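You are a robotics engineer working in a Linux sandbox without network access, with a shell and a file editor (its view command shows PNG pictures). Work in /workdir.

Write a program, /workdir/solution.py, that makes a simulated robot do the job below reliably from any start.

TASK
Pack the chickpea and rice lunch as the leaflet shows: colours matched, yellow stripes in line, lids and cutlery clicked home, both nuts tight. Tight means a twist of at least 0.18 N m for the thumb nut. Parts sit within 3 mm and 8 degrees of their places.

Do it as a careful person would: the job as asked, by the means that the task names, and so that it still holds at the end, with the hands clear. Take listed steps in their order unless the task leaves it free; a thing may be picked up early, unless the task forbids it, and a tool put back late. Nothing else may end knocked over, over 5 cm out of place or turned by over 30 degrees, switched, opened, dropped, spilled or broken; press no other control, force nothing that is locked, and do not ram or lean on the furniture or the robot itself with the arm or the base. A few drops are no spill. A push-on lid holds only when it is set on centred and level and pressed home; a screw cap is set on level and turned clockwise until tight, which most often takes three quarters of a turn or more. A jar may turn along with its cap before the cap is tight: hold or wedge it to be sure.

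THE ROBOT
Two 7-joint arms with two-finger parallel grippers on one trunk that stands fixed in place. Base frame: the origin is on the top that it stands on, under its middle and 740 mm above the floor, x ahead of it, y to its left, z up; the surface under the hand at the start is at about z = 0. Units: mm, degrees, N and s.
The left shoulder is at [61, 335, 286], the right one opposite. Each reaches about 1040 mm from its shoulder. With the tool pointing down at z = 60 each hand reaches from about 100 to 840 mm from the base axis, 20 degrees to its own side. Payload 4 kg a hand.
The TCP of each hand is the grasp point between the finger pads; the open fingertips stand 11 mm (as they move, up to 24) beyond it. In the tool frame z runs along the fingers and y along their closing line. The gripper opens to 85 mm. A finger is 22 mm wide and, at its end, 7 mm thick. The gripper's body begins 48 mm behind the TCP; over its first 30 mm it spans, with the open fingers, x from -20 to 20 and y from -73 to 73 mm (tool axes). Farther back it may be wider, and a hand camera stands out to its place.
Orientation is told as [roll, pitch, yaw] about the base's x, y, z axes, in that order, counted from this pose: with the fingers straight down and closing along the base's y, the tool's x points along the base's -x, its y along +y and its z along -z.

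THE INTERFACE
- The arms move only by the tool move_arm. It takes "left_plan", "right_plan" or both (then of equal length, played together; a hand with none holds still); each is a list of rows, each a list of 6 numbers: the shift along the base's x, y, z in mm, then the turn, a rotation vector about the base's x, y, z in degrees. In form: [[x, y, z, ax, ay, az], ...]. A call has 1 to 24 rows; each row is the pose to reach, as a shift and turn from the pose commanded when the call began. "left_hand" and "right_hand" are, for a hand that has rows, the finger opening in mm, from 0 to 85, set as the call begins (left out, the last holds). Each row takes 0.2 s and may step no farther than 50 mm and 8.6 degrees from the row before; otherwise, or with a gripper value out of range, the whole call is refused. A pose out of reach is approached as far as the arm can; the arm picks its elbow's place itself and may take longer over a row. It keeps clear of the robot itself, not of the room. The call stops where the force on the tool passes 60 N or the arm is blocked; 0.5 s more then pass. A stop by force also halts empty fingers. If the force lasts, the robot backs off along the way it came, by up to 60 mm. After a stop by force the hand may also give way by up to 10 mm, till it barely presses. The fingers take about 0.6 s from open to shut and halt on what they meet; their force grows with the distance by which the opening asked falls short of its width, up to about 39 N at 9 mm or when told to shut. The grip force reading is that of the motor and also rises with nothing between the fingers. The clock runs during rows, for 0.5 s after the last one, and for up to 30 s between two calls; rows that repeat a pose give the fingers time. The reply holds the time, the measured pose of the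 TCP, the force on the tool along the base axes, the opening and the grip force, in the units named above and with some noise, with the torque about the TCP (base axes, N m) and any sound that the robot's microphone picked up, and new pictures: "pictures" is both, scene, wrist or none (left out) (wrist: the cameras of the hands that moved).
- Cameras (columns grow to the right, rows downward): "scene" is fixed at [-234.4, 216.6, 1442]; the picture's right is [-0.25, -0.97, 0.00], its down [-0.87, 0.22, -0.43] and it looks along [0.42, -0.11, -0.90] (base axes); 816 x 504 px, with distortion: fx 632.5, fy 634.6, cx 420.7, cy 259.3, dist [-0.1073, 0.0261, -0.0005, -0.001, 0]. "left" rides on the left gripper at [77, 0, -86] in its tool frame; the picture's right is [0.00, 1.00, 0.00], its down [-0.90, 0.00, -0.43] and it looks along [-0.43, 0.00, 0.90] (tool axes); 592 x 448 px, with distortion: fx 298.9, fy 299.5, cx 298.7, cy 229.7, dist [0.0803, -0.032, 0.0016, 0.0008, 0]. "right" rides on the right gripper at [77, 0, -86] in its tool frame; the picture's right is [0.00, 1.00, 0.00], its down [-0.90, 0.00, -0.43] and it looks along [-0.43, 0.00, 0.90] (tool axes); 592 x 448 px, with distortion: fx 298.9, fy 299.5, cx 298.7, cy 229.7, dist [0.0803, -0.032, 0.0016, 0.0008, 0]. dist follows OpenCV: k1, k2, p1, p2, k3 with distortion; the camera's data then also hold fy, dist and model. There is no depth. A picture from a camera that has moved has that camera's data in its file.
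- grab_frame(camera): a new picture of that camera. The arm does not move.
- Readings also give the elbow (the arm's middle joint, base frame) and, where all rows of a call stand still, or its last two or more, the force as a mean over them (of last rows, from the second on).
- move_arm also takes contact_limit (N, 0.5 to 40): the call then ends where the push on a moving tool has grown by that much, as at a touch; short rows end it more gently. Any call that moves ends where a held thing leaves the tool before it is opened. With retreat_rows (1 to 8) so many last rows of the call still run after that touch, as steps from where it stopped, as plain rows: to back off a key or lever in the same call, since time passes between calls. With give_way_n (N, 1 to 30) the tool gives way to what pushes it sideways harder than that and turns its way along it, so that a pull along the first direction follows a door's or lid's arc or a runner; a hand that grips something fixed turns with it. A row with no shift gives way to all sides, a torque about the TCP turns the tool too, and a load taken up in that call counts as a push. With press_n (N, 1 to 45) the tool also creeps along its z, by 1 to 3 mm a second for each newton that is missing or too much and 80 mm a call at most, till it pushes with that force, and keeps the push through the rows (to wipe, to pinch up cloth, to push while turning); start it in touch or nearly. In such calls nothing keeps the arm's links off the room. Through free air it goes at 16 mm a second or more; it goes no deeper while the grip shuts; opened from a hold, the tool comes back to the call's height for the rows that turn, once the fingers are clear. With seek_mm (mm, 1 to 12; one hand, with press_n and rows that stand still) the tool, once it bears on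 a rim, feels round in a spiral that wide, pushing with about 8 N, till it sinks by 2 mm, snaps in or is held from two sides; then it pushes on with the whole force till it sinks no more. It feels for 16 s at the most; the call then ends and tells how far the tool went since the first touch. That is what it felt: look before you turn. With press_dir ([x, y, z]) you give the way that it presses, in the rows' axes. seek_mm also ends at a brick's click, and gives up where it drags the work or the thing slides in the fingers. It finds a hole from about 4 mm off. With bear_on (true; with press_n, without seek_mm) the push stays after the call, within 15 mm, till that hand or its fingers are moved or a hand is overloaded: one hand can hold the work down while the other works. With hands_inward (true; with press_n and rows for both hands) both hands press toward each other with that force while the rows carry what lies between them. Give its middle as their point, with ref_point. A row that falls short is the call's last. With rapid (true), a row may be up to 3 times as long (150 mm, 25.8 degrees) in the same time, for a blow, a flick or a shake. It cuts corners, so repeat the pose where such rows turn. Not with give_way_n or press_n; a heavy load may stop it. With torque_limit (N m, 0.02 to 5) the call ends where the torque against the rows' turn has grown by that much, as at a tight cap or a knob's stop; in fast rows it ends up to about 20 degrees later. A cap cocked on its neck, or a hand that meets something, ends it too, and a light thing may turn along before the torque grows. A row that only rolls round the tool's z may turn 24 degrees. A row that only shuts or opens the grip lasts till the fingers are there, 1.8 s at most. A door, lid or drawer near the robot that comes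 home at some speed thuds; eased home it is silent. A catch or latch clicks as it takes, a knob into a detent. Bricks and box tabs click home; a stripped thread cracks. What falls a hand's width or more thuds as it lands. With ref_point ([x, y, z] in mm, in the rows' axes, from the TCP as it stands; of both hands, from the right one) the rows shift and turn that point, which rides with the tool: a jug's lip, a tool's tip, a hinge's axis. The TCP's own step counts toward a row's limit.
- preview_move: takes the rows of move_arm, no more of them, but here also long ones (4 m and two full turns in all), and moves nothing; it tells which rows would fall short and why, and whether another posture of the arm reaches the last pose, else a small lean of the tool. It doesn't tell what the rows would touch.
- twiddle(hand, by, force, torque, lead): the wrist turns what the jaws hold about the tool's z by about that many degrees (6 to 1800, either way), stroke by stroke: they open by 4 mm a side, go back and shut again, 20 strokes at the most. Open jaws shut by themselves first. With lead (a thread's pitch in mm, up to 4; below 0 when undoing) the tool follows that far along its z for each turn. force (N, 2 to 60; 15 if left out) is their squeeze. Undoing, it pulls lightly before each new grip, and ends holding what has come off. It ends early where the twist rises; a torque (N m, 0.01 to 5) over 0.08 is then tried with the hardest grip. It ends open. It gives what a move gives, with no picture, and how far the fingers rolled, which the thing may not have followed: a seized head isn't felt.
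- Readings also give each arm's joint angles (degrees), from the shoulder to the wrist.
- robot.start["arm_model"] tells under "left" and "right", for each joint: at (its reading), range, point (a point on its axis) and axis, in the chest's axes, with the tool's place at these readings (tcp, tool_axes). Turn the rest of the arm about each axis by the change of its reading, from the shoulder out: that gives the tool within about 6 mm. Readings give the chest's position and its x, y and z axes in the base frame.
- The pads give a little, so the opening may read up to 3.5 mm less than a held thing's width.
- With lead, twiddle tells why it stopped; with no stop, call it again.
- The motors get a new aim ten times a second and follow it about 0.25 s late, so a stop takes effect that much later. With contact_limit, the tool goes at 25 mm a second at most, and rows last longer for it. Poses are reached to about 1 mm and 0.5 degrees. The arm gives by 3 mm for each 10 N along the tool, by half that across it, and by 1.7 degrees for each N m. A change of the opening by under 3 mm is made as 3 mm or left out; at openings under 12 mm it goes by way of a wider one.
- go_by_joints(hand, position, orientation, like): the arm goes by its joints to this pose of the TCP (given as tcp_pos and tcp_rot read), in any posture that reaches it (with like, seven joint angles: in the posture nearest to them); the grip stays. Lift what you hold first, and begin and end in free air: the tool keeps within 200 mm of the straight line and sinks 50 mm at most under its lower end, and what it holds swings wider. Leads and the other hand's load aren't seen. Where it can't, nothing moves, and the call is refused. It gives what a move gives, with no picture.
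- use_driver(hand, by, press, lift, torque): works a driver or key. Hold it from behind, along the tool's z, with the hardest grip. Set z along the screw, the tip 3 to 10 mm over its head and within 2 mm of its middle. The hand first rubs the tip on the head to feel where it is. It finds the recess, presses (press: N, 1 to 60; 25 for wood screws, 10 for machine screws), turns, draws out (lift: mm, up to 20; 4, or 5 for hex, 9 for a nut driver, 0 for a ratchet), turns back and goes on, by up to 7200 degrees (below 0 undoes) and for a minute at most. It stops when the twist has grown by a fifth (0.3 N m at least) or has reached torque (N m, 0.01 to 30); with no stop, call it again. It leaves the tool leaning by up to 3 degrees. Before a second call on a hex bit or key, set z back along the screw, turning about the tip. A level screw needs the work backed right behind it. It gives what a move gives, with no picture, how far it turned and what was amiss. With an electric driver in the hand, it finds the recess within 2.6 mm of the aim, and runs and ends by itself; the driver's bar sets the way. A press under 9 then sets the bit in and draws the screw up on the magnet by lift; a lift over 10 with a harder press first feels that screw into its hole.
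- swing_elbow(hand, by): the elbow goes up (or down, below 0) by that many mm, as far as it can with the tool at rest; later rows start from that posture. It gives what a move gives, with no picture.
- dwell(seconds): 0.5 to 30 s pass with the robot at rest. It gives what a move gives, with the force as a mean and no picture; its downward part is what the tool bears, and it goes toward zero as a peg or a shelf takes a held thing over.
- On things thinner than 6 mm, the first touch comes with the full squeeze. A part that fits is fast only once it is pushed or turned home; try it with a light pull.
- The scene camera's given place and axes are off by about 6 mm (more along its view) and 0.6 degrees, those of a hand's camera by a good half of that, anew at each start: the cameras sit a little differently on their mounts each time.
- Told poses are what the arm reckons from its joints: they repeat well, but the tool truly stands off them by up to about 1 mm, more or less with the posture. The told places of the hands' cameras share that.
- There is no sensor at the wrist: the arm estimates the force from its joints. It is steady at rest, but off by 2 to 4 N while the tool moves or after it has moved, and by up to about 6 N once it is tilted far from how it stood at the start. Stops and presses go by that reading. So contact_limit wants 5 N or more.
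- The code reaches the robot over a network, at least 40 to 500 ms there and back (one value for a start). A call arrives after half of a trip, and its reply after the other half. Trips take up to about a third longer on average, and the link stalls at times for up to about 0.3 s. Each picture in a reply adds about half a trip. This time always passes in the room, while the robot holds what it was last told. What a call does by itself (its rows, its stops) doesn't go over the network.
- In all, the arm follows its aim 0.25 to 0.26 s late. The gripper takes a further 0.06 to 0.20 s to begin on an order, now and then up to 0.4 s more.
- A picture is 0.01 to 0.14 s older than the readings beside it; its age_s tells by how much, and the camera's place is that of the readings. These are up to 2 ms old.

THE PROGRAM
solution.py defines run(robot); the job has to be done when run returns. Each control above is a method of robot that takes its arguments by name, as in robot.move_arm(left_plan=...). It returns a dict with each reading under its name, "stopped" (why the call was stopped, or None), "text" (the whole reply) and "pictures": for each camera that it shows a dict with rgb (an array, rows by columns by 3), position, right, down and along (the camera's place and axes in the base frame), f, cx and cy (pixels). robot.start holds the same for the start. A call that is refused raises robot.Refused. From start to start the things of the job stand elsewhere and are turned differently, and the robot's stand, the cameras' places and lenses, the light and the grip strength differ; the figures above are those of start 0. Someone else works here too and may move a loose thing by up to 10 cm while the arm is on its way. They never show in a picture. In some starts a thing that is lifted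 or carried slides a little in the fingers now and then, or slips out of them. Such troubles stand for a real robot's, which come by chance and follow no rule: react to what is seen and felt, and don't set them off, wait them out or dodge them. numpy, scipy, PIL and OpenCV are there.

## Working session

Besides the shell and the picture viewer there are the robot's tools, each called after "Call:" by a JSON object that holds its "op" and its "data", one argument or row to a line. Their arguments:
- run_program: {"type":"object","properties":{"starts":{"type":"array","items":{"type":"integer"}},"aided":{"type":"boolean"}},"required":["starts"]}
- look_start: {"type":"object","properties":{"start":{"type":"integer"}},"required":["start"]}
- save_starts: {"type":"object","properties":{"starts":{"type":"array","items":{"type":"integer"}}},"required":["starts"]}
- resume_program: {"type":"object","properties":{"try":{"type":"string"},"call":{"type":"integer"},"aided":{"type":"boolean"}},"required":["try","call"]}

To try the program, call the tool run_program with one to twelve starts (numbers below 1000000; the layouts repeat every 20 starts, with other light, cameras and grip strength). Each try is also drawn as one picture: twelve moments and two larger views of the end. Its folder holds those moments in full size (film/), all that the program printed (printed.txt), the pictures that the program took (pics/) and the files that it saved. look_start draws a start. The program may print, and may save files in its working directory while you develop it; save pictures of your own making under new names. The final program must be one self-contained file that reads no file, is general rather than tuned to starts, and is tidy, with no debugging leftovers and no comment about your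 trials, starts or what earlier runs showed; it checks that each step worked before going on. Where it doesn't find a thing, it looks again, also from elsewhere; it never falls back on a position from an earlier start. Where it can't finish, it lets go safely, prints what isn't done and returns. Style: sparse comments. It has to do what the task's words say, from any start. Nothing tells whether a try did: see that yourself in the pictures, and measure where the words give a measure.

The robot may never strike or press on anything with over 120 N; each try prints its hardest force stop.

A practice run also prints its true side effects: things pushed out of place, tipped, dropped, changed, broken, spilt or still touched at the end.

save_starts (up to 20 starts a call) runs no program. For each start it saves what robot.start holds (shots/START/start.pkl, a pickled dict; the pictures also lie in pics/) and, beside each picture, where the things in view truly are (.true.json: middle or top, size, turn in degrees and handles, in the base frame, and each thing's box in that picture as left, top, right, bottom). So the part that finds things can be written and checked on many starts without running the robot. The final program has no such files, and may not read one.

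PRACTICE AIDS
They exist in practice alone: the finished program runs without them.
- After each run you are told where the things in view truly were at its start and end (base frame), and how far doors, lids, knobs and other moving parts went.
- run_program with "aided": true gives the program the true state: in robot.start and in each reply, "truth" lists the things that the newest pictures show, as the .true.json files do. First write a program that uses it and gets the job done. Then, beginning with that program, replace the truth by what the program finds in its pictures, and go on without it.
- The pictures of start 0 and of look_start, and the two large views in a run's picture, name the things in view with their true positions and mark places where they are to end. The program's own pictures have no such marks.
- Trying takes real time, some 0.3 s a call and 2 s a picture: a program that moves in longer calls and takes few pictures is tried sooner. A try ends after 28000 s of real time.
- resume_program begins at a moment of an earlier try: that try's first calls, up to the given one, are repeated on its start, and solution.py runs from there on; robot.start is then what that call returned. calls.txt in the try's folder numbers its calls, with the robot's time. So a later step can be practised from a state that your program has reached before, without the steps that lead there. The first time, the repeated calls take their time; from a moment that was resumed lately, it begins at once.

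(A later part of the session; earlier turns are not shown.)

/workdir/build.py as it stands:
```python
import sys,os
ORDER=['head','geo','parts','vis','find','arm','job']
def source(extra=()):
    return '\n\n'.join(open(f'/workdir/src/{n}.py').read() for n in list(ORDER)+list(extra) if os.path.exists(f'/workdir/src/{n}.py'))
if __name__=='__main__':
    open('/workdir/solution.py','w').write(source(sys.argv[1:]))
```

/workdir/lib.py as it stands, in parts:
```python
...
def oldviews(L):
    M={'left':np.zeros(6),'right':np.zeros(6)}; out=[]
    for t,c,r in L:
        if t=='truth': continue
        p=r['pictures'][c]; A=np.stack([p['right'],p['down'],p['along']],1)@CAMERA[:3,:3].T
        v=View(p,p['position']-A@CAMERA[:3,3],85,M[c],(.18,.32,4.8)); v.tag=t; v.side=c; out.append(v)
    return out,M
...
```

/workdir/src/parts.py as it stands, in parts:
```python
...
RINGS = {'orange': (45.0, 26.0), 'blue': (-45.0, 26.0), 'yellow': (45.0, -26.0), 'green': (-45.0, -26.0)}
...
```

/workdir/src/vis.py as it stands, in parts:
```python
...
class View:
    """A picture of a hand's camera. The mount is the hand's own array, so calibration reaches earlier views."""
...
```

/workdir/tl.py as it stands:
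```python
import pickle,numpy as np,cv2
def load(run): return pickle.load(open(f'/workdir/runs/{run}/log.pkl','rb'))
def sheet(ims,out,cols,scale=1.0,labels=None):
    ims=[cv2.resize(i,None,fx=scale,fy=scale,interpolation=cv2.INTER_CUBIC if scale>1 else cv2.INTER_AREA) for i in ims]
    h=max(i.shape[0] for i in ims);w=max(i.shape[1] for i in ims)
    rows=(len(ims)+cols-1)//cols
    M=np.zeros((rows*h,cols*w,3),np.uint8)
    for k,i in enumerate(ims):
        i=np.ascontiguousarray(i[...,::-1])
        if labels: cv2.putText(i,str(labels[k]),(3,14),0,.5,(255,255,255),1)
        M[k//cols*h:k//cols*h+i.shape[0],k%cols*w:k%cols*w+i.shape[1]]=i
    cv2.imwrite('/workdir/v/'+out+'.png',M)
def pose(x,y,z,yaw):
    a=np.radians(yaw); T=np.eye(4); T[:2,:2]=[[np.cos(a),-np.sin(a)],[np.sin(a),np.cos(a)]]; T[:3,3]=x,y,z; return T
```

Call:
{"op": "run_program", "data": {
  "starts": [0,1,2,5,7,8,9,12,14,17,18,19]
}}

```text
start 0: the program ran to its end; ended at 62 s after 17 calls; force stops 0; side effects: none; picture: runs/006_start0/film.png
truly, at the start (base frame, mm): deep lunch tier middle [473.0, 60.0, 70.0], turned -90.0 degrees; rice tub middle [333.0, 495.0, 29.0], turned -30.0 degrees; chickpea tub middle [536.0, 249.0, 29.0], turned 96.0 degrees; shallow lunch tier middle [535.0, 394.0, 28.0], turned -166.0 degrees; cilantro pot middle [380.0, -239.0, 21.0], turned 98.0 degrees; lemon pot middle [321.0, -27.0, 21.0], turned 116.0 degrees; yogurt pot middle [369.0, -338.0, 21.0], turned -103.0 degrees; chili pot middle [375.0, 99.0, 21.0], turned 12.0 degrees; lunch box cover middle [475.0, -240.0, 24.0], turned -90.0 degrees; rice tub lid middle [202.0, 119.0, 12.0], turned 46.0 degrees; chickpea tub lid middle [218.0, 320.0, 12.0], turned -121.0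 degrees; green pot cap middle [276.0, -160.0, 12.0], turned 37.0 degrees; yellow pot cap middle [178.0, -234.0, 10.0], turned 119.0 degrees; blue pot cap middle [281.0, -397.0, 9.0], turned 151.0 degrees; orange pot cap middle [183.0, -133.0, 10.0], turned -23.0 degrees; lunch spoon middle [210.0, -7.0, 12.0], turned 165.0 degrees
truly, at the end (base frame, mm): deep lunch tier middle [473.0, 60.0, 70.0], turned -90.0 degrees; rice tub middle [333.0, 495.0, 29.0], turned -30.0 degrees; chickpea tub middle [536.0, 249.0, 29.0], turned 96.0 degrees; shallow lunch tier middle [535.0, 394.0, 28.0], turned -166.0 degrees; cilantro pot middle [380.0, -239.0, 21.0], turned 98.0 degrees; lemon pot middle [321.0, -27.0, 21.0], turned 116.0 degrees; yogurt pot middle [369.0, -338.0, 21.0], turned -103.0 degrees; chili pot middle [375.0, 99.0, 21.0], turned 12.0 degrees; lunch box cover middle [475.0, -240.0, 24.0], turned -90.0 degrees; rice tub lid middle [202.0, 119.0, 12.0], turned 46.0 degrees; chickpea tub lid middle [218.0, 320.0, 12.0], turned -121.0 degrees; green pot cap middle [276.0, -160.0, 12.0], turned 37.0 degrees; yellow pot cap middle [178.0, -234.0, 10.0], turned 119.0 degrees; blue pot cap middle [281.0, -397.0, 9.0], turned 151.0 degrees; orange pot cap middle [183.0, -133.0, 10.0], turned -23.0 degrees; lunch spoon middle [210.0, -7.0, 12.0], turned 165.0 degrees

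start 1: the program ran to its end; ended at 50 s after 17 calls; force stops 0; side effects: none; picture: runs/006_start1/film.png
truly, at the start (base frame, mm): deep lunch tier middle [473.0, 160.0, 70.0], turned -90.0 degrees; rice tub middle [305.0, 622.0, 27.0], turned 156.0 degrees; chickpea tub middle [237.0, 468.0, 29.0], turned -83.0 degrees; shallow lunch tier middle [549.0, 442.0, 28.0], turned -6.0 degrees; cilantro pot middle [260.0, -62.0, 21.0], turned -76.0 degrees; lemon pot middle [284.0, 270.0, 21.0], turned 123.0 degrees; yogurt pot middle [177.0, -68.0, 19.0], turned -69.0 degrees; chili pot middle [276.0, -171.0, 21.0], turned 41.0 degrees; lunch box cover middle [473.0, -154.0, 24.0], turned -90.0 degrees; rice tub lid middle [197.0, 85.0, 12.0], turned -87.0 degrees; chickpea tub lid middle [305.0, 373.0, 12.0], turned -92.0 degrees; green pot cap middle [364.0, 156.0, 12.0], turned -91.0 degrees; yellow pot cap middle [207.0, -135.0, 12.0], turned 165.0 degrees; blue pot cap middle [194.0, 16.0, 12.0], turned -173.0 degrees; orange pot cap middle [339.0, -244.0, 12.0], turned 34.0 degrees; lunch spoon middle [208.0, 178.0, 12.0], turned 7.0 degrees
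truly, at the end (base frame, mm): deep lunch tier middle [473.0, 160.0, 70.0], turned -90.0 degrees; rice tub middle [305.0, 622.0, 27.0], turned 156.0 degrees; chickpea tub middle [237.0, 468.0, 29.0], turned -83.0 degrees; shallow lunch tier middle [549.0, 442.0, 28.0], turned -6.0 degrees; cilantro pot middle [260.0, -62.0, 21.0], turned -76.0 degrees; lemon pot middle [284.0, 270.0, 21.0], turned 123.0 degrees; yogurt pot middle [177.0, -68.0, 19.0], turned -69.0 degrees; chili pot middle [276.0, -171.0, 21.0], turned 41.0 degrees; lunch box cover middle [473.0, -154.0, 24.0], turned -90.0 degrees; rice tub lid middle [197.0, 85.0, 12.0], turned -87.0 degrees; chickpea tub lid middle [305.0, 373.0, 12.0], turned -92.0 degrees; green pot cap middle [364.0, 156.0, 12.0], turned -91.0 degrees; yellow pot cap middle [207.0, -135.0, 12.0], turned 165.0 degrees; blue pot cap middle [194.0, 16.0, 12.0], turned -173.0 degrees; orange pot cap middle [339.0, -244.0, 12.0], turned 34.0 degrees; lunch spoon middle [208.0, 178.0, 12.0], turned 7.0 degrees

start 2: the program ran to its end; ended at 53 s after 17 calls; force stops 0; side effects: none; picture: runs/006_start2/film.png
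truly, at the start (base frame, mm): deep lunch tier middle [473.0, 160.0, 70.0], turned -90.0 degrees; rice tub middle [342.0, 559.0, 29.0], turned -124.0 degrees; chickpea tub middle [195.0, 458.0, 29.0], turned 15.0 degrees; shallow lunch tier middle [499.0, 439.0, 28.0], turned -99.0 degrees; cilantro pot middle [359.0, -62.0, 21.0], turned 23.0 degrees; lemon pot middle [367.0, 141.0, 21.0], turned 82.0 degrees; yogurt pot middle [278.0, -135.0, 21.0], turned 153.0 degrees; chili pot middle [275.0, -293.0, 18.0], turned 86.0 degrees; lunch box cover middle [475.0, -140.0, 24.0], turned -90.0 degrees; rice tub lid middle [187.0, 354.0, 12.0], turned 90.0 degrees; chickpea tub lid middle [242.0, 268.0, 12.0], turned -106.0 degrees; green pot cap middle [178.0, -198.0, 10.0], turned -149.0 degrees; yellow pot cap middle [337.0, -249.0, 12.0], turned -25.0 degrees; blue pot cap middle [198.0, -275.0, 10.0], turned 153.0 degrees; orange pot cap middle [264.0, -11.0, 12.0], turned 9.0 degrees; lunch spoon middle [220.0, 183.0, 12.0], turned -168.0 degrees
truly, at the end (base frame, mm): deep lunch tier middle [473.0, 160.0, 70.0], turned -90.0 degrees; rice tub middle [342.0, 559.0, 29.0], turned -124.0 degrees; chickpea tub middle [195.0, 458.0, 29.0], turned 15.0 degrees; shallow lunch tier middle [499.0, 439.0, 28.0], turned -99.0 degrees; cilantro pot middle [359.0, -62.0, 21.0], turned 23.0 degrees; lemon pot middle [367.0, 141.0, 21.0], turned 82.0 degrees; yogurt pot middle [278.0, -135.0, 21.0], turned 153.0 degrees; chili pot middle [275.0, -293.0, 18.0], turned 86.0 degrees; lunch box cover middle [475.0, -140.0, 24.0], turned -90.0 degrees; rice tub lid middle [187.0, 354.0, 12.0], turned 90.0 degrees; chickpea tub lid middle [242.0, 268.0, 12.0], turned -106.0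 degrees; green pot cap middle [178.0, -198.0, 10.0], turned -149.0 degrees; yellow pot cap middle [337.0, -249.0, 12.0], turned -25.0 degrees; blue pot cap middle [198.0, -275.0, 10.0], turned 153.0 degrees; orange pot cap middle [264.0, -11.0, 12.0], turned 9.0 degrees; lunch spoon middle [220.0, 183.0, 12.0], turned -168.0 degrees

start 5: the program ran to its end; ended at 50 s after 17 calls; force stops 0; side effects: none; picture: runs/006_start5/film.png
truly, at the start (base frame, mm): deep lunch tier middle [473.0, 160.0, 70.0], turned -90.0 degrees; rice tub middle [238.0, 605.0, 28.0], turned 106.0 degrees; chickpea tub middle [267.0, 495.0, 29.0], turned 57.0 degrees; shallow lunch tier middle [500.0, 428.0, 28.0], turned -178.0 degrees; cilantro pot middle [404.0, -17.0, 21.0], turned 102.0 degrees; lemon pot middle [262.0, 159.0, 21.0], turned -7.0 degrees; yogurt pot middle [178.0, -240.0, 19.0], turned 178.0 degrees; chili pot middle [177.0, 221.0, 19.0], turned -137.0 degrees; lunch box cover middle [451.0, -195.0, 24.0], turned -81.0 degrees; rice tub lid middle [305.0, 285.0, 12.0], turned -92.0 degrees; chickpea tub lid middle [305.0, 373.0, 12.0], turned -92.0 degrees; green pot cap middle [308.0, -58.0, 12.0], turned 168.0 degrees; yellow pot cap middle [331.0, -287.0, 10.0], turned -8.0 degrees; blue pot cap middle [225.0, -87.0, 12.0], turned 31.0 degrees; orange pot cap middle [243.0, -302.0, 6.0], turned -166.0 degrees; lunch spoon middle [186.0, 21.0, 11.0], turned -38.0 degrees
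truly, at the end (base frame, mm): deep lunch tier middle [473.0, 160.0, 70.0], turned -90.0 degrees; rice tub middle [238.0, 605.0, 28.0], turned 106.0 degrees; chickpea tub middle [267.0, 495.0, 29.0], turned 57.0 degrees; shallow lunch tier middle [500.0, 428.0, 28.0], turned -178.0 degrees; cilantro pot middle [404.0, -17.0, 21.0], turned 102.0 degrees; lemon pot middle [262.0, 159.0, 21.0], turned -7.0 degrees; yogurt pot middle [178.0, -240.0, 19.0], turned 178.0 degrees; chili pot middle [177.0, 221.0, 19.0], turned -137.0 degrees; lunch box cover middle [451.0, -195.0, 24.0], turned -81.0 degrees; rice tub lid middle [305.0, 285.0, 12.0], turned -92.0 degrees; chickpea tub lid middle [305.0, 373.0, 12.0], turned -92.0 degrees; green pot cap middle [308.0, -58.0, 12.0], turned 168.0 degrees; yellow pot cap middle [331.0, -287.0, 10.0], turned -8.0 degrees; blue pot cap middle [225.0, -87.0, 12.0], turned 31.0 degrees; orange pot cap middle [243.0, -302.0, 6.0], turned -166.0 degrees; lunch spoon middle [186.0, 21.0, 11.0], turned -38.0 degrees

start 7: the program ran to its end; ended at 47 s after 17 calls; force stops 0; side effects: none; picture: runs/006_start7/film.png
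truly, at the start (base frame, mm): deep lunch tier middle [473.0, 160.0, 70.0], turned -90.0 degrees; rice tub middle [281.0, 596.0, 29.0], turned -89.0 degrees; chickpea tub middle [311.0, 430.0, 29.0], turned 175.0 degrees; shallow lunch tier middle [533.0, 461.0, 28.0], turned -67.0 degrees; cilantro pot middle [335.0, -120.0, 21.0], turned -15.0 degrees; lemon pot middle [403.0, -302.0, 15.0], turned 153.0 degrees; yogurt pot middle [335.0, -266.0, 21.0], turned 3.0 degrees; chili pot middle [201.0, 74.0, 21.0], turned 148.0 degrees; lunch box cover middle [475.0, -140.0, 24.0], turned -90.0 degrees; rice tub lid middle [345.0, 316.0, 12.0], turned -102.0 degrees; chickpea tub lid middle [179.0, 392.0, 11.0], turned 100.0 degrees; green pot cap middle [311.0, -21.0, 12.0], turned -149.0 degrees; yellow pot cap middle [197.0, -250.0, 12.0], turned -104.0 degrees; blue pot cap middle [174.0, -59.0, 9.0], turned 52.0 degrees; orange pot cap middle [278.0, -184.0, 12.0], turned 75.0 degrees; lunch spoon middle [255.0, 141.0, 12.0], turned -90.0 degrees
truly, at the end (base frame, mm): deep lunch tier middle [473.0, 160.0, 70.0], turned -90.0 degrees; rice tub middle [281.0, 596.0, 29.0], turned -89.0 degrees; chickpea tub middle [311.0, 430.0, 29.0], turned 175.0 degrees; shallow lunch tier middle [533.0, 461.0, 28.0], turned -67.0 degrees; cilantro pot middle [335.0, -120.0, 21.0], turned -15.0 degrees; lemon pot middle [403.0, -302.0, 15.0], turned 153.0 degrees; yogurt pot middle [335.0, -266.0, 21.0], turned 3.0 degrees; chili pot middle [201.0, 74.0, 21.0], turned 148.0 degrees; lunch box cover middle [475.0, -140.0, 24.0], turned -90.0 degrees; rice tub lid middle [345.0, 316.0, 12.0], turned -102.0 degrees; chickpea tub lid middle [179.0, 392.0, 11.0], turned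 100.0 degrees; green pot cap middle [311.0, -21.0, 12.0], turned -149.0 degrees; yellow pot cap middle [197.0, -250.0, 12.0], turned -104.0 degrees; blue pot cap middle [174.0, -59.0, 9.0], turned 52.0 degrees; orange pot cap middle [278.0, -184.0, 12.0], turned 75.0 degrees; lunch spoon middle [255.0, 141.0, 12.0], turned -90.0 degrees

start 8: the program ran to its end; ended at 49 s after 17 calls; force stops 0; side effects: none; picture: runs/006_start8/film.png
truly, at the start (base frame, mm): deep lunch tier middle [475.0, 191.0, 70.0], turned -90.0 degrees; chickpea tub middle [334.0, 471.0, 29.0], turned -35.0 degrees; shallow lunch tier middle [515.0, 526.0, 28.0], turned -100.0 degrees; cilantro pot middle [352.0, -137.0, 21.0], turned 4.0 degrees; lemon pot middle [419.0, 28.0, 21.0], turned -150.0 degrees; yogurt pot middle [361.0, -202.0, 21.0], turned 138.0 degrees; chili pot middle [219.0, -298.0, 15.0], turned -124.0 degrees; lunch box cover middle [480.0, -174.0, 24.0], turned -97.0 degrees; rice tub lid middle [179.0, 201.0, 10.0], turned 7.0 degrees; chickpea tub lid middle [181.0, 447.0, 11.0], turned -84.0 degrees; green pot cap middle [193.0, -2.0, 12.0], turned 12.0 degrees; yellow pot cap middle [194.0, 99.0, 12.0], turned -120.0 degrees; blue pot cap middle [348.0, -25.0, 12.0], turned -62.0 degrees; orange pot cap middle [261.0, -3.0, 12.0], turned -9.0 degrees; lunch spoon middle [257.0, 172.0, 12.0], turned -90.0 degrees; lunch fork middle [357.0, 140.0, 12.0], turned -72.0 degrees
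truly, at the end (base frame, mm): deep lunch tier middle [475.0, 191.0, 70.0], turned -90.0 degrees; rice tub middle [275.0, 621.0, 29.0], turned 134.0 degrees; chickpea tub middle [334.0, 471.0, 29.0], turned -35.0 degrees; shallow lunch tier middle [515.0, 526.0, 28.0], turned -100.0 degrees; cilantro pot middle [352.0, -137.0, 21.0], turned 4.0 degrees; lemon pot middle [419.0, 28.0, 21.0], turned -150.0 degrees; yogurt pot middle [361.0, -202.0, 21.0], turned 138.0 degrees; chili pot middle [219.0, -298.0, 15.0], turned -124.0 degrees; lunch box cover middle [480.0, -174.0, 24.0], turned -97.0 degrees; rice tub lid middle [179.0, 201.0, 10.0], turned 7.0 degrees; chickpea tub lid middle [181.0, 447.0, 11.0], turned -84.0 degrees; green pot cap middle [193.0, -2.0, 12.0], turned 12.0 degrees; yellow pot cap middle [194.0, 99.0, 12.0], turned -120.0 degrees; blue pot cap middle [348.0, -25.0, 12.0], turned -62.0 degrees; orange pot cap middle [261.0, -3.0, 12.0], turned -9.0 degrees; lunch spoon middle [257.0, 172.0, 12.0], turned -90.0 degrees

start 9: the program ran to its end; ended at 54 s after 17 calls; force stops 0; side effects: none; picture: runs/006_start9/film.png
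truly, at the start (base frame, mm): deep lunch tier middle [473.0, 160.0, 70.0], turned -90.0 degrees; rice tub middle [328.0, 626.0, 27.0], turned 136.0 degrees; chickpea tub middle [182.0, 305.0, 28.0], turned 51.0 degrees; shallow lunch tier middle [520.0, 456.0, 28.0], turned 167.0 degrees; cilantro pot middle [323.0, -178.0, 21.0], turned -177.0 degrees; lemon pot middle [377.0, 0.0, 21.0], turned 160.0 degrees; yogurt pot middle [343.0, -253.0, 21.0], turned -26.0 degrees; chili pot middle [178.0, -158.0, 19.0], turned 138.0 degrees; lunch box cover middle [475.0, -140.0, 24.0], turned -90.0 degrees; rice tub lid middle [305.0, 285.0, 12.0], turned -92.0 degrees; chickpea tub lid middle [252.0, 482.0, 12.0], turned -102.0 degrees; yellow pot cap middle [240.0, -254.0, 12.0], turned 104.0 degrees; orange pot cap middle [330.0, -66.0, 12.0], turned -169.0 degrees; lunch spoon middle [253.0, 108.0, 12.0], turned 78.0 degrees; lunch fork middle [315.0, 141.0, 12.0], turned -90.0 degrees; thumb nut middle [566.0, 312.0, 14.0], turned 158.0 degrees
truly, at the end (base frame, mm): deep lunch tier middle [473.0, 160.0, 70.0], turned -90.0 degrees; rice tub middle [328.0, 626.0, 27.0], turned 136.0 degrees; chickpea tub middle [182.0, 305.0, 28.0], turned 51.0 degrees; shallow lunch tier middle [520.0, 456.0, 28.0], turned 167.0 degrees; cilantro pot middle [323.0, -178.0, 21.0], turned -177.0 degrees; lemon pot middle [377.0, 0.0, 21.0], turned 160.0 degrees; yogurt pot middle [343.0, -253.0, 21.0], turned -26.0 degrees; chili pot middle [178.0, -158.0, 19.0], turned 138.0 degrees; lunch box cover middle [475.0, -140.0, 24.0], turned -90.0 degrees; rice tub lid middle [305.0, 285.0, 12.0], turned -92.0 degrees; chickpea tub lid middle [252.0, 482.0, 12.0], turned -102.0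 degrees; yellow pot cap middle [240.0, -254.0, 12.0], turned 104.0 degrees; orange pot cap middle [330.0, -66.0, 12.0], turned -169.0 degrees; lunch spoon middle [253.0, 108.0, 12.0], turned 78.0 degrees; lunch fork middle [315.0, 141.0, 12.0], turned -90.0 degrees; thumb nut middle [566.0, 312.0, 14.0], turned 158.0 degrees

start 12: the program ran to its end; ended at 48 s after 17 calls; force stops 0; side effects: none; picture: runs/006_start12/film.png
truly, at the start (base frame, mm): deep lunch tier middle [473.0, 160.0, 70.0], turned -90.0 degrees; rice tub middle [253.0, 623.0, 27.0], turned 75.0 degrees; chickpea tub middle [172.0, 220.0, 27.0], turned 8.0 degrees; shallow lunch tier middle [521.0, 399.0, 28.0], turned 3.0 degrees; cilantro pot middle [384.0, -171.0, 21.0], turned 178.0 degrees; lemon pot middle [363.0, -229.0, 21.0], turned -60.0 degrees; yogurt pot middle [297.0, -296.0, 18.0], turned 81.0 degrees; chili pot middle [373.0, 71.0, 21.0], turned 7.0 degrees; lunch box cover middle [481.0, -178.0, 24.0], turned 89.0 degrees; rice tub lid middle [278.0, 499.0, 12.0], turned -88.0 degrees; chickpea tub lid middle [266.0, 392.0, 12.0], turned -4.0 degrees; green pot cap middle [198.0, 15.0, 12.0], turned -59.0 degrees; yellow pot cap middle [188.0, -298.0, 9.0], turned -16.0 degrees; blue pot cap middle [205.0, -73.0, 12.0], turned -142.0 degrees; orange pot cap middle [176.0, -164.0, 9.0], turned -51.0 degrees; lunch spoon middle [211.0, 100.0, 12.0], turned 5.0 degrees
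truly, at the end (base frame, mm): deep lunch tier middle [473.0, 160.0, 70.0], turned -90.0 degrees; rice tub middle [253.0, 623.0, 27.0], turned 75.0 degrees; chickpea tub middle [172.0, 220.0, 27.0], turned 8.0 degrees; shallow lunch tier middle [521.0, 399.0, 28.0], turned 3.0 degrees; cilantro pot middle [384.0, -171.0, 21.0], turned 178.0 degrees; lemon pot middle [363.0, -229.0, 21.0], turned -60.0 degrees; yogurt pot middle [297.0, -296.0, 18.0], turned 81.0 degrees; chili pot middle [373.0, 71.0, 21.0], turned 7.0 degrees; lunch box cover middle [481.0, -178.0, 24.0], turned 89.0 degrees; rice tub lid middle [278.0, 499.0, 12.0], turned -88.0 degrees; chickpea tub lid middle [266.0, 392.0, 12.0], turned -4.0 degrees; green pot cap middle [198.0, 15.0, 12.0], turned -59.0 degrees; yellow pot cap middle [188.0, -298.0, 9.0], turned -16.0 degrees; blue pot cap middle [205.0, -73.0, 12.0], turned -142.0 degrees; orange pot cap middle [176.0, -164.0, 9.0], turned -51.0 degrees; lunch spoon middle [211.0, 100.0, 12.0], turned 5.0 degrees

start 14: the program ran to its end; ended at 51 s after 17 calls; force stops 0; side effects: none; picture: runs/006_start14/film.png
truly, at the start (base frame, mm): deep lunch tier middle [473.0, 160.0, 70.0], turned -90.0 degrees; rice tub middle [236.0, 559.0, 29.0], turned -35.0 degrees; chickpea tub middle [305.0, 460.0, 29.0], turned -88.0 degrees; shallow lunch tier middle [495.0, 427.0, 28.0], turned -55.0 degrees; cilantro pot middle [184.0, -125.0, 20.0], turned 49.0 degrees; lemon pot middle [207.0, 104.0, 21.0], turned -1.0 degrees; yogurt pot middle [255.0, -204.0, 21.0], turned 137.0 degrees; chili pot middle [474.0, -71.0, 21.0], turned 41.0 degrees; lunch box cover middle [446.0, -247.0, 24.0], turned 75.0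 degrees; rice tub lid middle [187.0, 249.0, 11.0], turned -13.0 degrees; chickpea tub lid middle [305.0, 373.0, 12.0], turned -92.0 degrees; green pot cap middle [187.0, -262.0, 10.0], turned -81.0 degrees; yellow pot cap middle [194.0, -7.0, 12.0], turned -160.0 degrees; blue pot cap middle [381.0, -18.0, 12.0], turned -120.0 degrees; orange pot cap middle [301.0, -293.0, 9.0], turned 133.0 degrees; lunch spoon middle [255.0, 246.0, 12.0], turned -91.0 degrees
truly, at the end (base frame, mm): deep lunch tier middle [473.0, 160.0, 70.0], turned -90.0 degrees; rice tub middle [236.0, 559.0, 29.0], turned -35.0 degrees; chickpea tub middle [305.0, 460.0, 29.0], turned -88.0 degrees; shallow lunch tier middle [495.0, 427.0, 28.0], turned -55.0 degrees; cilantro pot middle [184.0, -125.0, 20.0], turned 49.0 degrees; lemon pot middle [207.0, 104.0, 21.0], turned -1.0 degrees; yogurt pot middle [255.0, -204.0, 21.0], turned 137.0 degrees; chili pot middle [474.0, -71.0, 21.0], turned 41.0 degrees; lunch box cover middle [446.0, -247.0, 24.0], turned 75.0 degrees; rice tub lid middle [187.0, 249.0, 11.0], turned -13.0 degrees; chickpea tub lid middle [305.0, 373.0, 12.0], turned -92.0 degrees; green pot cap middle [187.0, -262.0, 10.0], turned -81.0 degrees; yellow pot cap middle [194.0, -7.0, 12.0], turned -160.0 degrees; blue pot cap middle [381.0, -18.0, 12.0], turned -120.0 degrees; orange pot cap middle [301.0, -293.0, 9.0], turned 133.0 degrees; lunch spoon middle [255.0, 246.0, 12.0], turned -91.0 degrees

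start 17: the program ran to its end; ended at 49 s after 17 calls; force stops 0; side effects: none; picture: runs/006_start17/film.png
truly, at the start (base frame, mm): deep lunch tier middle [463.0, 182.0, 70.0], turned -88.0 degrees; rice tub middle [267.0, 606.0, 29.0], turned -4.0 degrees; chickpea tub middle [287.0, 477.0, 29.0], turned -86.0 degrees; shallow lunch tier middle [463.0, 520.0, 28.0], turned 90.0 degrees; cilantro pot middle [358.0, -200.0, 21.0], turned 16.0 degrees; lemon pot middle [239.0, 102.0, 21.0], turned -30.0 degrees; yogurt pot middle [414.0, -304.0, 15.0], turned 140.0 degrees; chili pot middle [178.0, -55.0, 19.0], turned 79.0 degrees; lunch box cover middle [473.0, -118.0, 24.0], turned -88.0 degrees; rice tub lid middle [292.0, 302.0, 12.0], turned -90.0 degrees; chickpea tub lid middle [290.0, 390.0, 12.0], turned -90.0 degrees; green pot cap middle [255.0, 21.0, 12.0], turned -88.0 degrees; yellow pot cap middle [271.0, -243.0, 12.0], turned 25.0 degrees; blue pot cap middle [251.0, -139.0, 12.0], turned -1.0 degrees; orange pot cap middle [323.0, -51.0, 12.0], turned -113.0 degrees; lunch spoon middle [189.0, 188.0, 12.0], turned -144.0 degrees
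truly, at the end (base frame, mm): deep lunch tier middle [463.0, 182.0, 70.0], turned -88.0 degrees; rice tub middle [267.0, 606.0, 29.0], turned -4.0 degrees; chickpea tub middle [287.0, 477.0, 29.0], turned -86.0 degrees; shallow lunch tier middle [463.0, 520.0, 28.0], turned 90.0 degrees; cilantro pot middle [358.0, -200.0, 21.0], turned 16.0 degrees; lemon pot middle [239.0, 102.0, 21.0], turned -30.0 degrees; chili pot middle [178.0, -55.0, 19.0], turned 79.0 degrees; lunch box cover middle [473.0, -118.0, 24.0], turned -88.0 degrees; rice tub lid middle [292.0, 302.0, 12.0], turned -90.0 degrees; chickpea tub lid middle [290.0, 390.0, 12.0], turned -90.0 degrees; green pot cap middle [255.0, 21.0, 12.0], turned -88.0 degrees; yellow pot cap middle [271.0, -243.0, 12.0], turned 25.0 degrees; blue pot cap middle [251.0, -139.0, 12.0], turned -1.0 degrees; orange pot cap middle [323.0, -51.0, 12.0], turned -113.0 degrees; lunch spoon middle [189.0, 188.0, 12.0], turned -144.0 degrees; lunch fork middle [330.0, 131.0, 12.0], turned 100.0 degrees

start 18: the program ran to its end; ended at 50 s after 17 calls; force stops 0; side effects: none; picture: runs/006_start18/film.png
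truly, at the start (base frame, mm): deep lunch tier middle [473.0, 160.0, 70.0], turned -90.0 degrees; rice tub middle [240.0, 617.0, 27.0], turned 60.0 degrees; chickpea tub middle [305.0, 460.0, 29.0], turned -88.0 degrees; shallow lunch tier middle [522.0, 476.0, 28.0], turned -38.0 degrees; cilantro pot middle [194.0, 35.0, 21.0], turned 165.0 degrees; lemon pot middle [380.0, 53.0, 21.0], turned -174.0 degrees; yogurt pot middle [210.0, -305.0, 15.0], turned -145.0 degrees; chili pot middle [175.0, -71.0, 18.0], turned -108.0 degrees; lunch box cover middle [475.0, -140.0, 24.0], turned -90.0 degrees; rice tub lid middle [325.0, 289.0, 12.0], turned 70.0 degrees; chickpea tub lid middle [179.0, 337.0, 11.0], turned 64.0 degrees; green pot cap middle [257.0, 30.0, 12.0], turned -99.0 degrees; yellow pot cap middle [295.0, -296.0, 9.0], turned 168.0 degrees; blue pot cap middle [181.0, 152.0, 10.0], turned -130.0 degrees; orange pot cap middle [370.0, -192.0, 12.0], turned 80.0 degrees; lunch spoon middle [255.0, 141.0, 12.0], turned -90.0 degrees
truly, at the end (base frame, mm): deep lunch tier middle [473.0, 160.0, 70.0], turned -90.0 degrees; rice tub middle [240.0, 617.0, 27.0], turned 60.0 degrees; chickpea tub middle [305.0, 460.0, 29.0], turned -88.0 degrees; shallow lunch tier middle [522.0, 476.0, 28.0], turned -38.0 degrees; cilantro pot middle [194.0, 35.0, 21.0], turned 165.0 degrees; lemon pot middle [380.0, 53.0, 21.0], turned -174.0 degrees; yogurt pot middle [210.0, -305.0, 15.0], turned -145.0 degrees; chili pot middle [175.0, -71.0, 18.0], turned -108.0 degrees; lunch box cover middle [475.0, -140.0, 24.0], turned -90.0 degrees; rice tub lid middle [325.0, 289.0, 12.0], turned 70.0 degrees; chickpea tub lid middle [179.0, 337.0, 11.0], turned 64.0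 degrees; green pot cap middle [257.0, 30.0, 12.0], turned -99.0 degrees; yellow pot cap middle [295.0, -296.0, 9.0], turned 168.0 degrees; blue pot cap middle [181.0, 152.0, 10.0], turned -130.0 degrees; orange pot cap middle [370.0, -192.0, 12.0], turned 80.0 degrees; lunch spoon middle [255.0, 141.0, 12.0], turned -90.0 degrees

start 19: the program ran to its end; ended at 47 s after 17 calls; force stops 0; side effects: none; picture: runs/006_start19/film.png
truly, at the start (base frame, mm): deep lunch tier middle [468.0, 100.0, 70.0], turned -90.0 degrees; rice tub middle [341.0, 503.0, 29.0], turned -136.0 degrees; chickpea tub middle [172.0, 501.0, 28.0], turned -162.0 degrees; shallow lunch tier middle [540.0, 391.0, 28.0], turned 46.0 degrees; cilantro pot middle [192.0, -48.0, 21.0], turned -46.0 degrees; lemon pot middle [261.0, -196.0, 21.0], turned 137.0 degrees; yogurt pot middle [181.0, -170.0, 20.0], turned 1.0 degrees; chili pot middle [344.0, -286.0, 21.0], turned 130.0 degrees; lunch box cover middle [473.0, -200.0, 24.0], turned -90.0 degrees; rice tub lid middle [304.0, 187.0, 12.0], turned 168.0 degrees; chickpea tub lid middle [179.0, 184.0, 11.0], turned 3.0 degrees; green pot cap middle [180.0, -394.0, 6.0], turned 94.0 degrees; yellow pot cap middle [270.0, -276.0, 12.0], turned 55.0 degrees; blue pot cap middle [293.0, -70.0, 12.0], turned 115.0 degrees; orange pot cap middle [331.0, -203.0, 12.0], turned 95.0 degrees; lunch spoon middle [210.0, 52.0, 12.0], turned 19.0 degrees
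truly, at the end (base frame, mm): deep lunch tier middle [468.0, 100.0, 70.0], turned -90.0 degrees; rice tub middle [341.0, 503.0, 29.0], turned -136.0 degrees; chickpea tub middle [172.0, 501.0, 28.0], turned -162.0 degrees; shallow lunch tier middle [540.0, 391.0, 28.0], turned 46.0 degrees; cilantro pot middle [192.0, -48.0, 21.0], turned -46.0 degrees; lemon pot middle [261.0, -196.0, 21.0], turned 137.0 degrees; yogurt pot middle [181.0, -170.0, 20.0], turned 1.0 degrees; chili pot middle [344.0, -286.0, 21.0], turned 130.0 degrees; lunch box cover middle [473.0, -200.0, 24.0], turned -90.0 degrees; rice tub lid middle [304.0, 187.0, 12.0], turned 168.0 degrees; chickpea tub lid middle [179.0, 184.0, 11.0], turned 3.0 degrees; green pot cap middle [180.0, -394.0, 6.0], turned 94.0 degrees; yellow pot cap middle [270.0, -276.0, 12.0], turned 55.0 degrees; blue pot cap middle [293.0, -70.0, 12.0], turned 115.0 degrees; orange pot cap middle [331.0, -203.0, 12.0], turned 95.0 degrees; lunch spoon middle [210.0, 52.0, 12.0], turned 19.0 degrees
```

```bash
cd /workdir
cat runs/006_start7/log.txt; echo; cat runs/006_start12/log.txt | cut -c1-110; echo
cat >> lib.py <<'EOF'
import json,glob
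def surveyviews(st):
    if os.path.exists(f'/workdir/runs/006_start{st}'):
        M={'left':np.zeros(6),'right':np.zeros(6)}; V=[]
        for s,p,tcp,gap in pickle.load(open(f'/workdir/runs/006_start{st}/survey.pkl','rb')):
            v=View(p,tcp,gap,M[s],(.18,.32,4.8)); v.side=s; V.append(v)
        return V,M
    V,M=oldviews(load(f'004_start{st}')); return [v for v in V if v.tag=='survey'],M
TN={'deep lunch tier':'deep','shallow lunch tier':'shallow','lunch box cover':'cover','rice tub':'white tub','chickpea tub':'red tub','rice tub lid':'white lid','chickpea tub lid':'red lid','cilantro pot':'green pot','lemon pot':'yellow pot','yogurt pot':'blue pot','chili pot':'orange pot','lunch spoon':'spoon','lunch fork':'fork','thumb nut':'nut',**{f'{c} pot cap':f'{c} cap' for c in RINGS}}
def truth(st):
    T={}
    for f in glob.glob(f'/workdir/shots/{st%20}/pics/*.true.json'):
        for t in json.load(open(f))['things']: T[TN.get(t['name'],t['name'])]=t
    return T
EOF
python3 -c "
from lib import *
print(set(sum([list(truth(s)) for s in range(20)],[])))"
```

```text
left [0.4 0.2 0. ] [-0.   0.1  0.2] [-31.1, 8.1, 13.9, 93.6, -1.9, 78.7, 135.0] [364.  42. 330.  48.]
left [0.  0.  0.3] [-0.   0.1  0.2] [-10.7, 25.6, 5.8, 69.1, -2.5, 85.6, 105.9] [493.  14. 330.  76.]
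left [-0.1  0.2 -0.2] [-0.   0.1  0.2] [-4.4, -9.1, 0.6, 110.5, 0.1, 78.7, 94.8] [239.   4. 330.  86.]
left [-0.5 -0.2  0.4] [-0.1  0.1  0.2] [16.9, 2.5, -25.0, 99.9, 1.0, 77.8, 47.7] [321. -42. 330. 132.]
left [-0.3  0.1 -0.4] [-0.   0.2  0.2] [5.0, 27.2, -17.2, 68.0, 7.7, 86.0, 68.8] [498. -16. 330. 106.]
right [ 0.1 -0.1 -0.2] [-0.1  0.1 -0.2] [-5.4, -7.8, -18.0, 108.9, -2.4, 78.6, 77.8] [250.  17. 330. 253.]
right [0. 0. 0.] [-0.1  0.1 -0.3] [4.8, 28.6, -22.4, 66.6, 10.6, 86.8, 64.5] [503.  18. 330. 252.]
right [-0.5 -0.2 -0.1] [-0.1  0.1 -0.2] [35.9, 50.9, -19.2, 24.5, 15.3, 105.8, 45.8] [627.  40. 330. 230.]
right [-0.2  0.4 -0.4] [-0.1  0.1 -0.2] [29.3, 11.0, -25.6, 91.3, 4.8, 78.9, 34.3] [380.  51. 330. 219.]
left [ 0.1 -0.1 -0.4] [-0.1 -0.1  0.2] [-31.9, 8.0, 13.1, 93.8, -2.0, 78.5, 135.1] [364.  42. 330.  48.]
left [ 0.1  0.2 -0.3] [ 0.   0.  -0.1] [-11.3, 25.5, 5.0, 69.3, -2.2, 85.4, 106.0] [493.  14. 330.  76.]
left [ 0.  -0.3 -0.4] [ 0.   0.  -0.1] [-5.2, -9.2, -0.1, 110.6, -0.1, 78.6, 95.3] [239.   4. 330.  86.]
left [ 0.  -0.1  0.3] [ 0.   0.  -0.1] [16.1, 2.5, -25.9, 100.0, 1.1, 77.7, 47.9] [321. -42. 330. 132.]
left [0.2 0.3 0.1] [ 0.   0.  -0.1] [4.6, 27.2, -18.1, 68.1, 8.2, 85.9, 68.8] [498. -16. 330. 106.]
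right [-0.5  0.1 -0.1] [-0.1 -0.1  0.1] [-0.2, -7.9, -13.7, 109.2, -1.8, 78.5, 77.0] [250.  17. 330. 253.]
right [-0.1  0.4 -0.2] [-0.1 -0.   0. ] [8.6, 27.7, -15.3, 66.9, 7.2, 86.2, 67.3] [503.  18. 330. 252.]
right [-0.1  0.  -0.4] [-0.1 -0.   0. ] [36.9, 50.5, -13.6, 24.8, 10.9, 105.4, 47.3] [627.  40. 330. 230.]
right [-0.3  0.   0.1] [0. 0. 0.] [34.1, 10.3, -19.6, 91.4, 3.5, 78.8, 35.9] [380.  51. 330. 219.]

{'cover', 'orange pot', 'blue cap', 'spoon', 'white tub', 'white lid', 'green pot', 'yellow pot', 'blue pot', 'red lid', 'yellow cap', 'orange cap', 'red tub', 'nut', 'deep', 'green cap', 'fork', 'shallow'}
```

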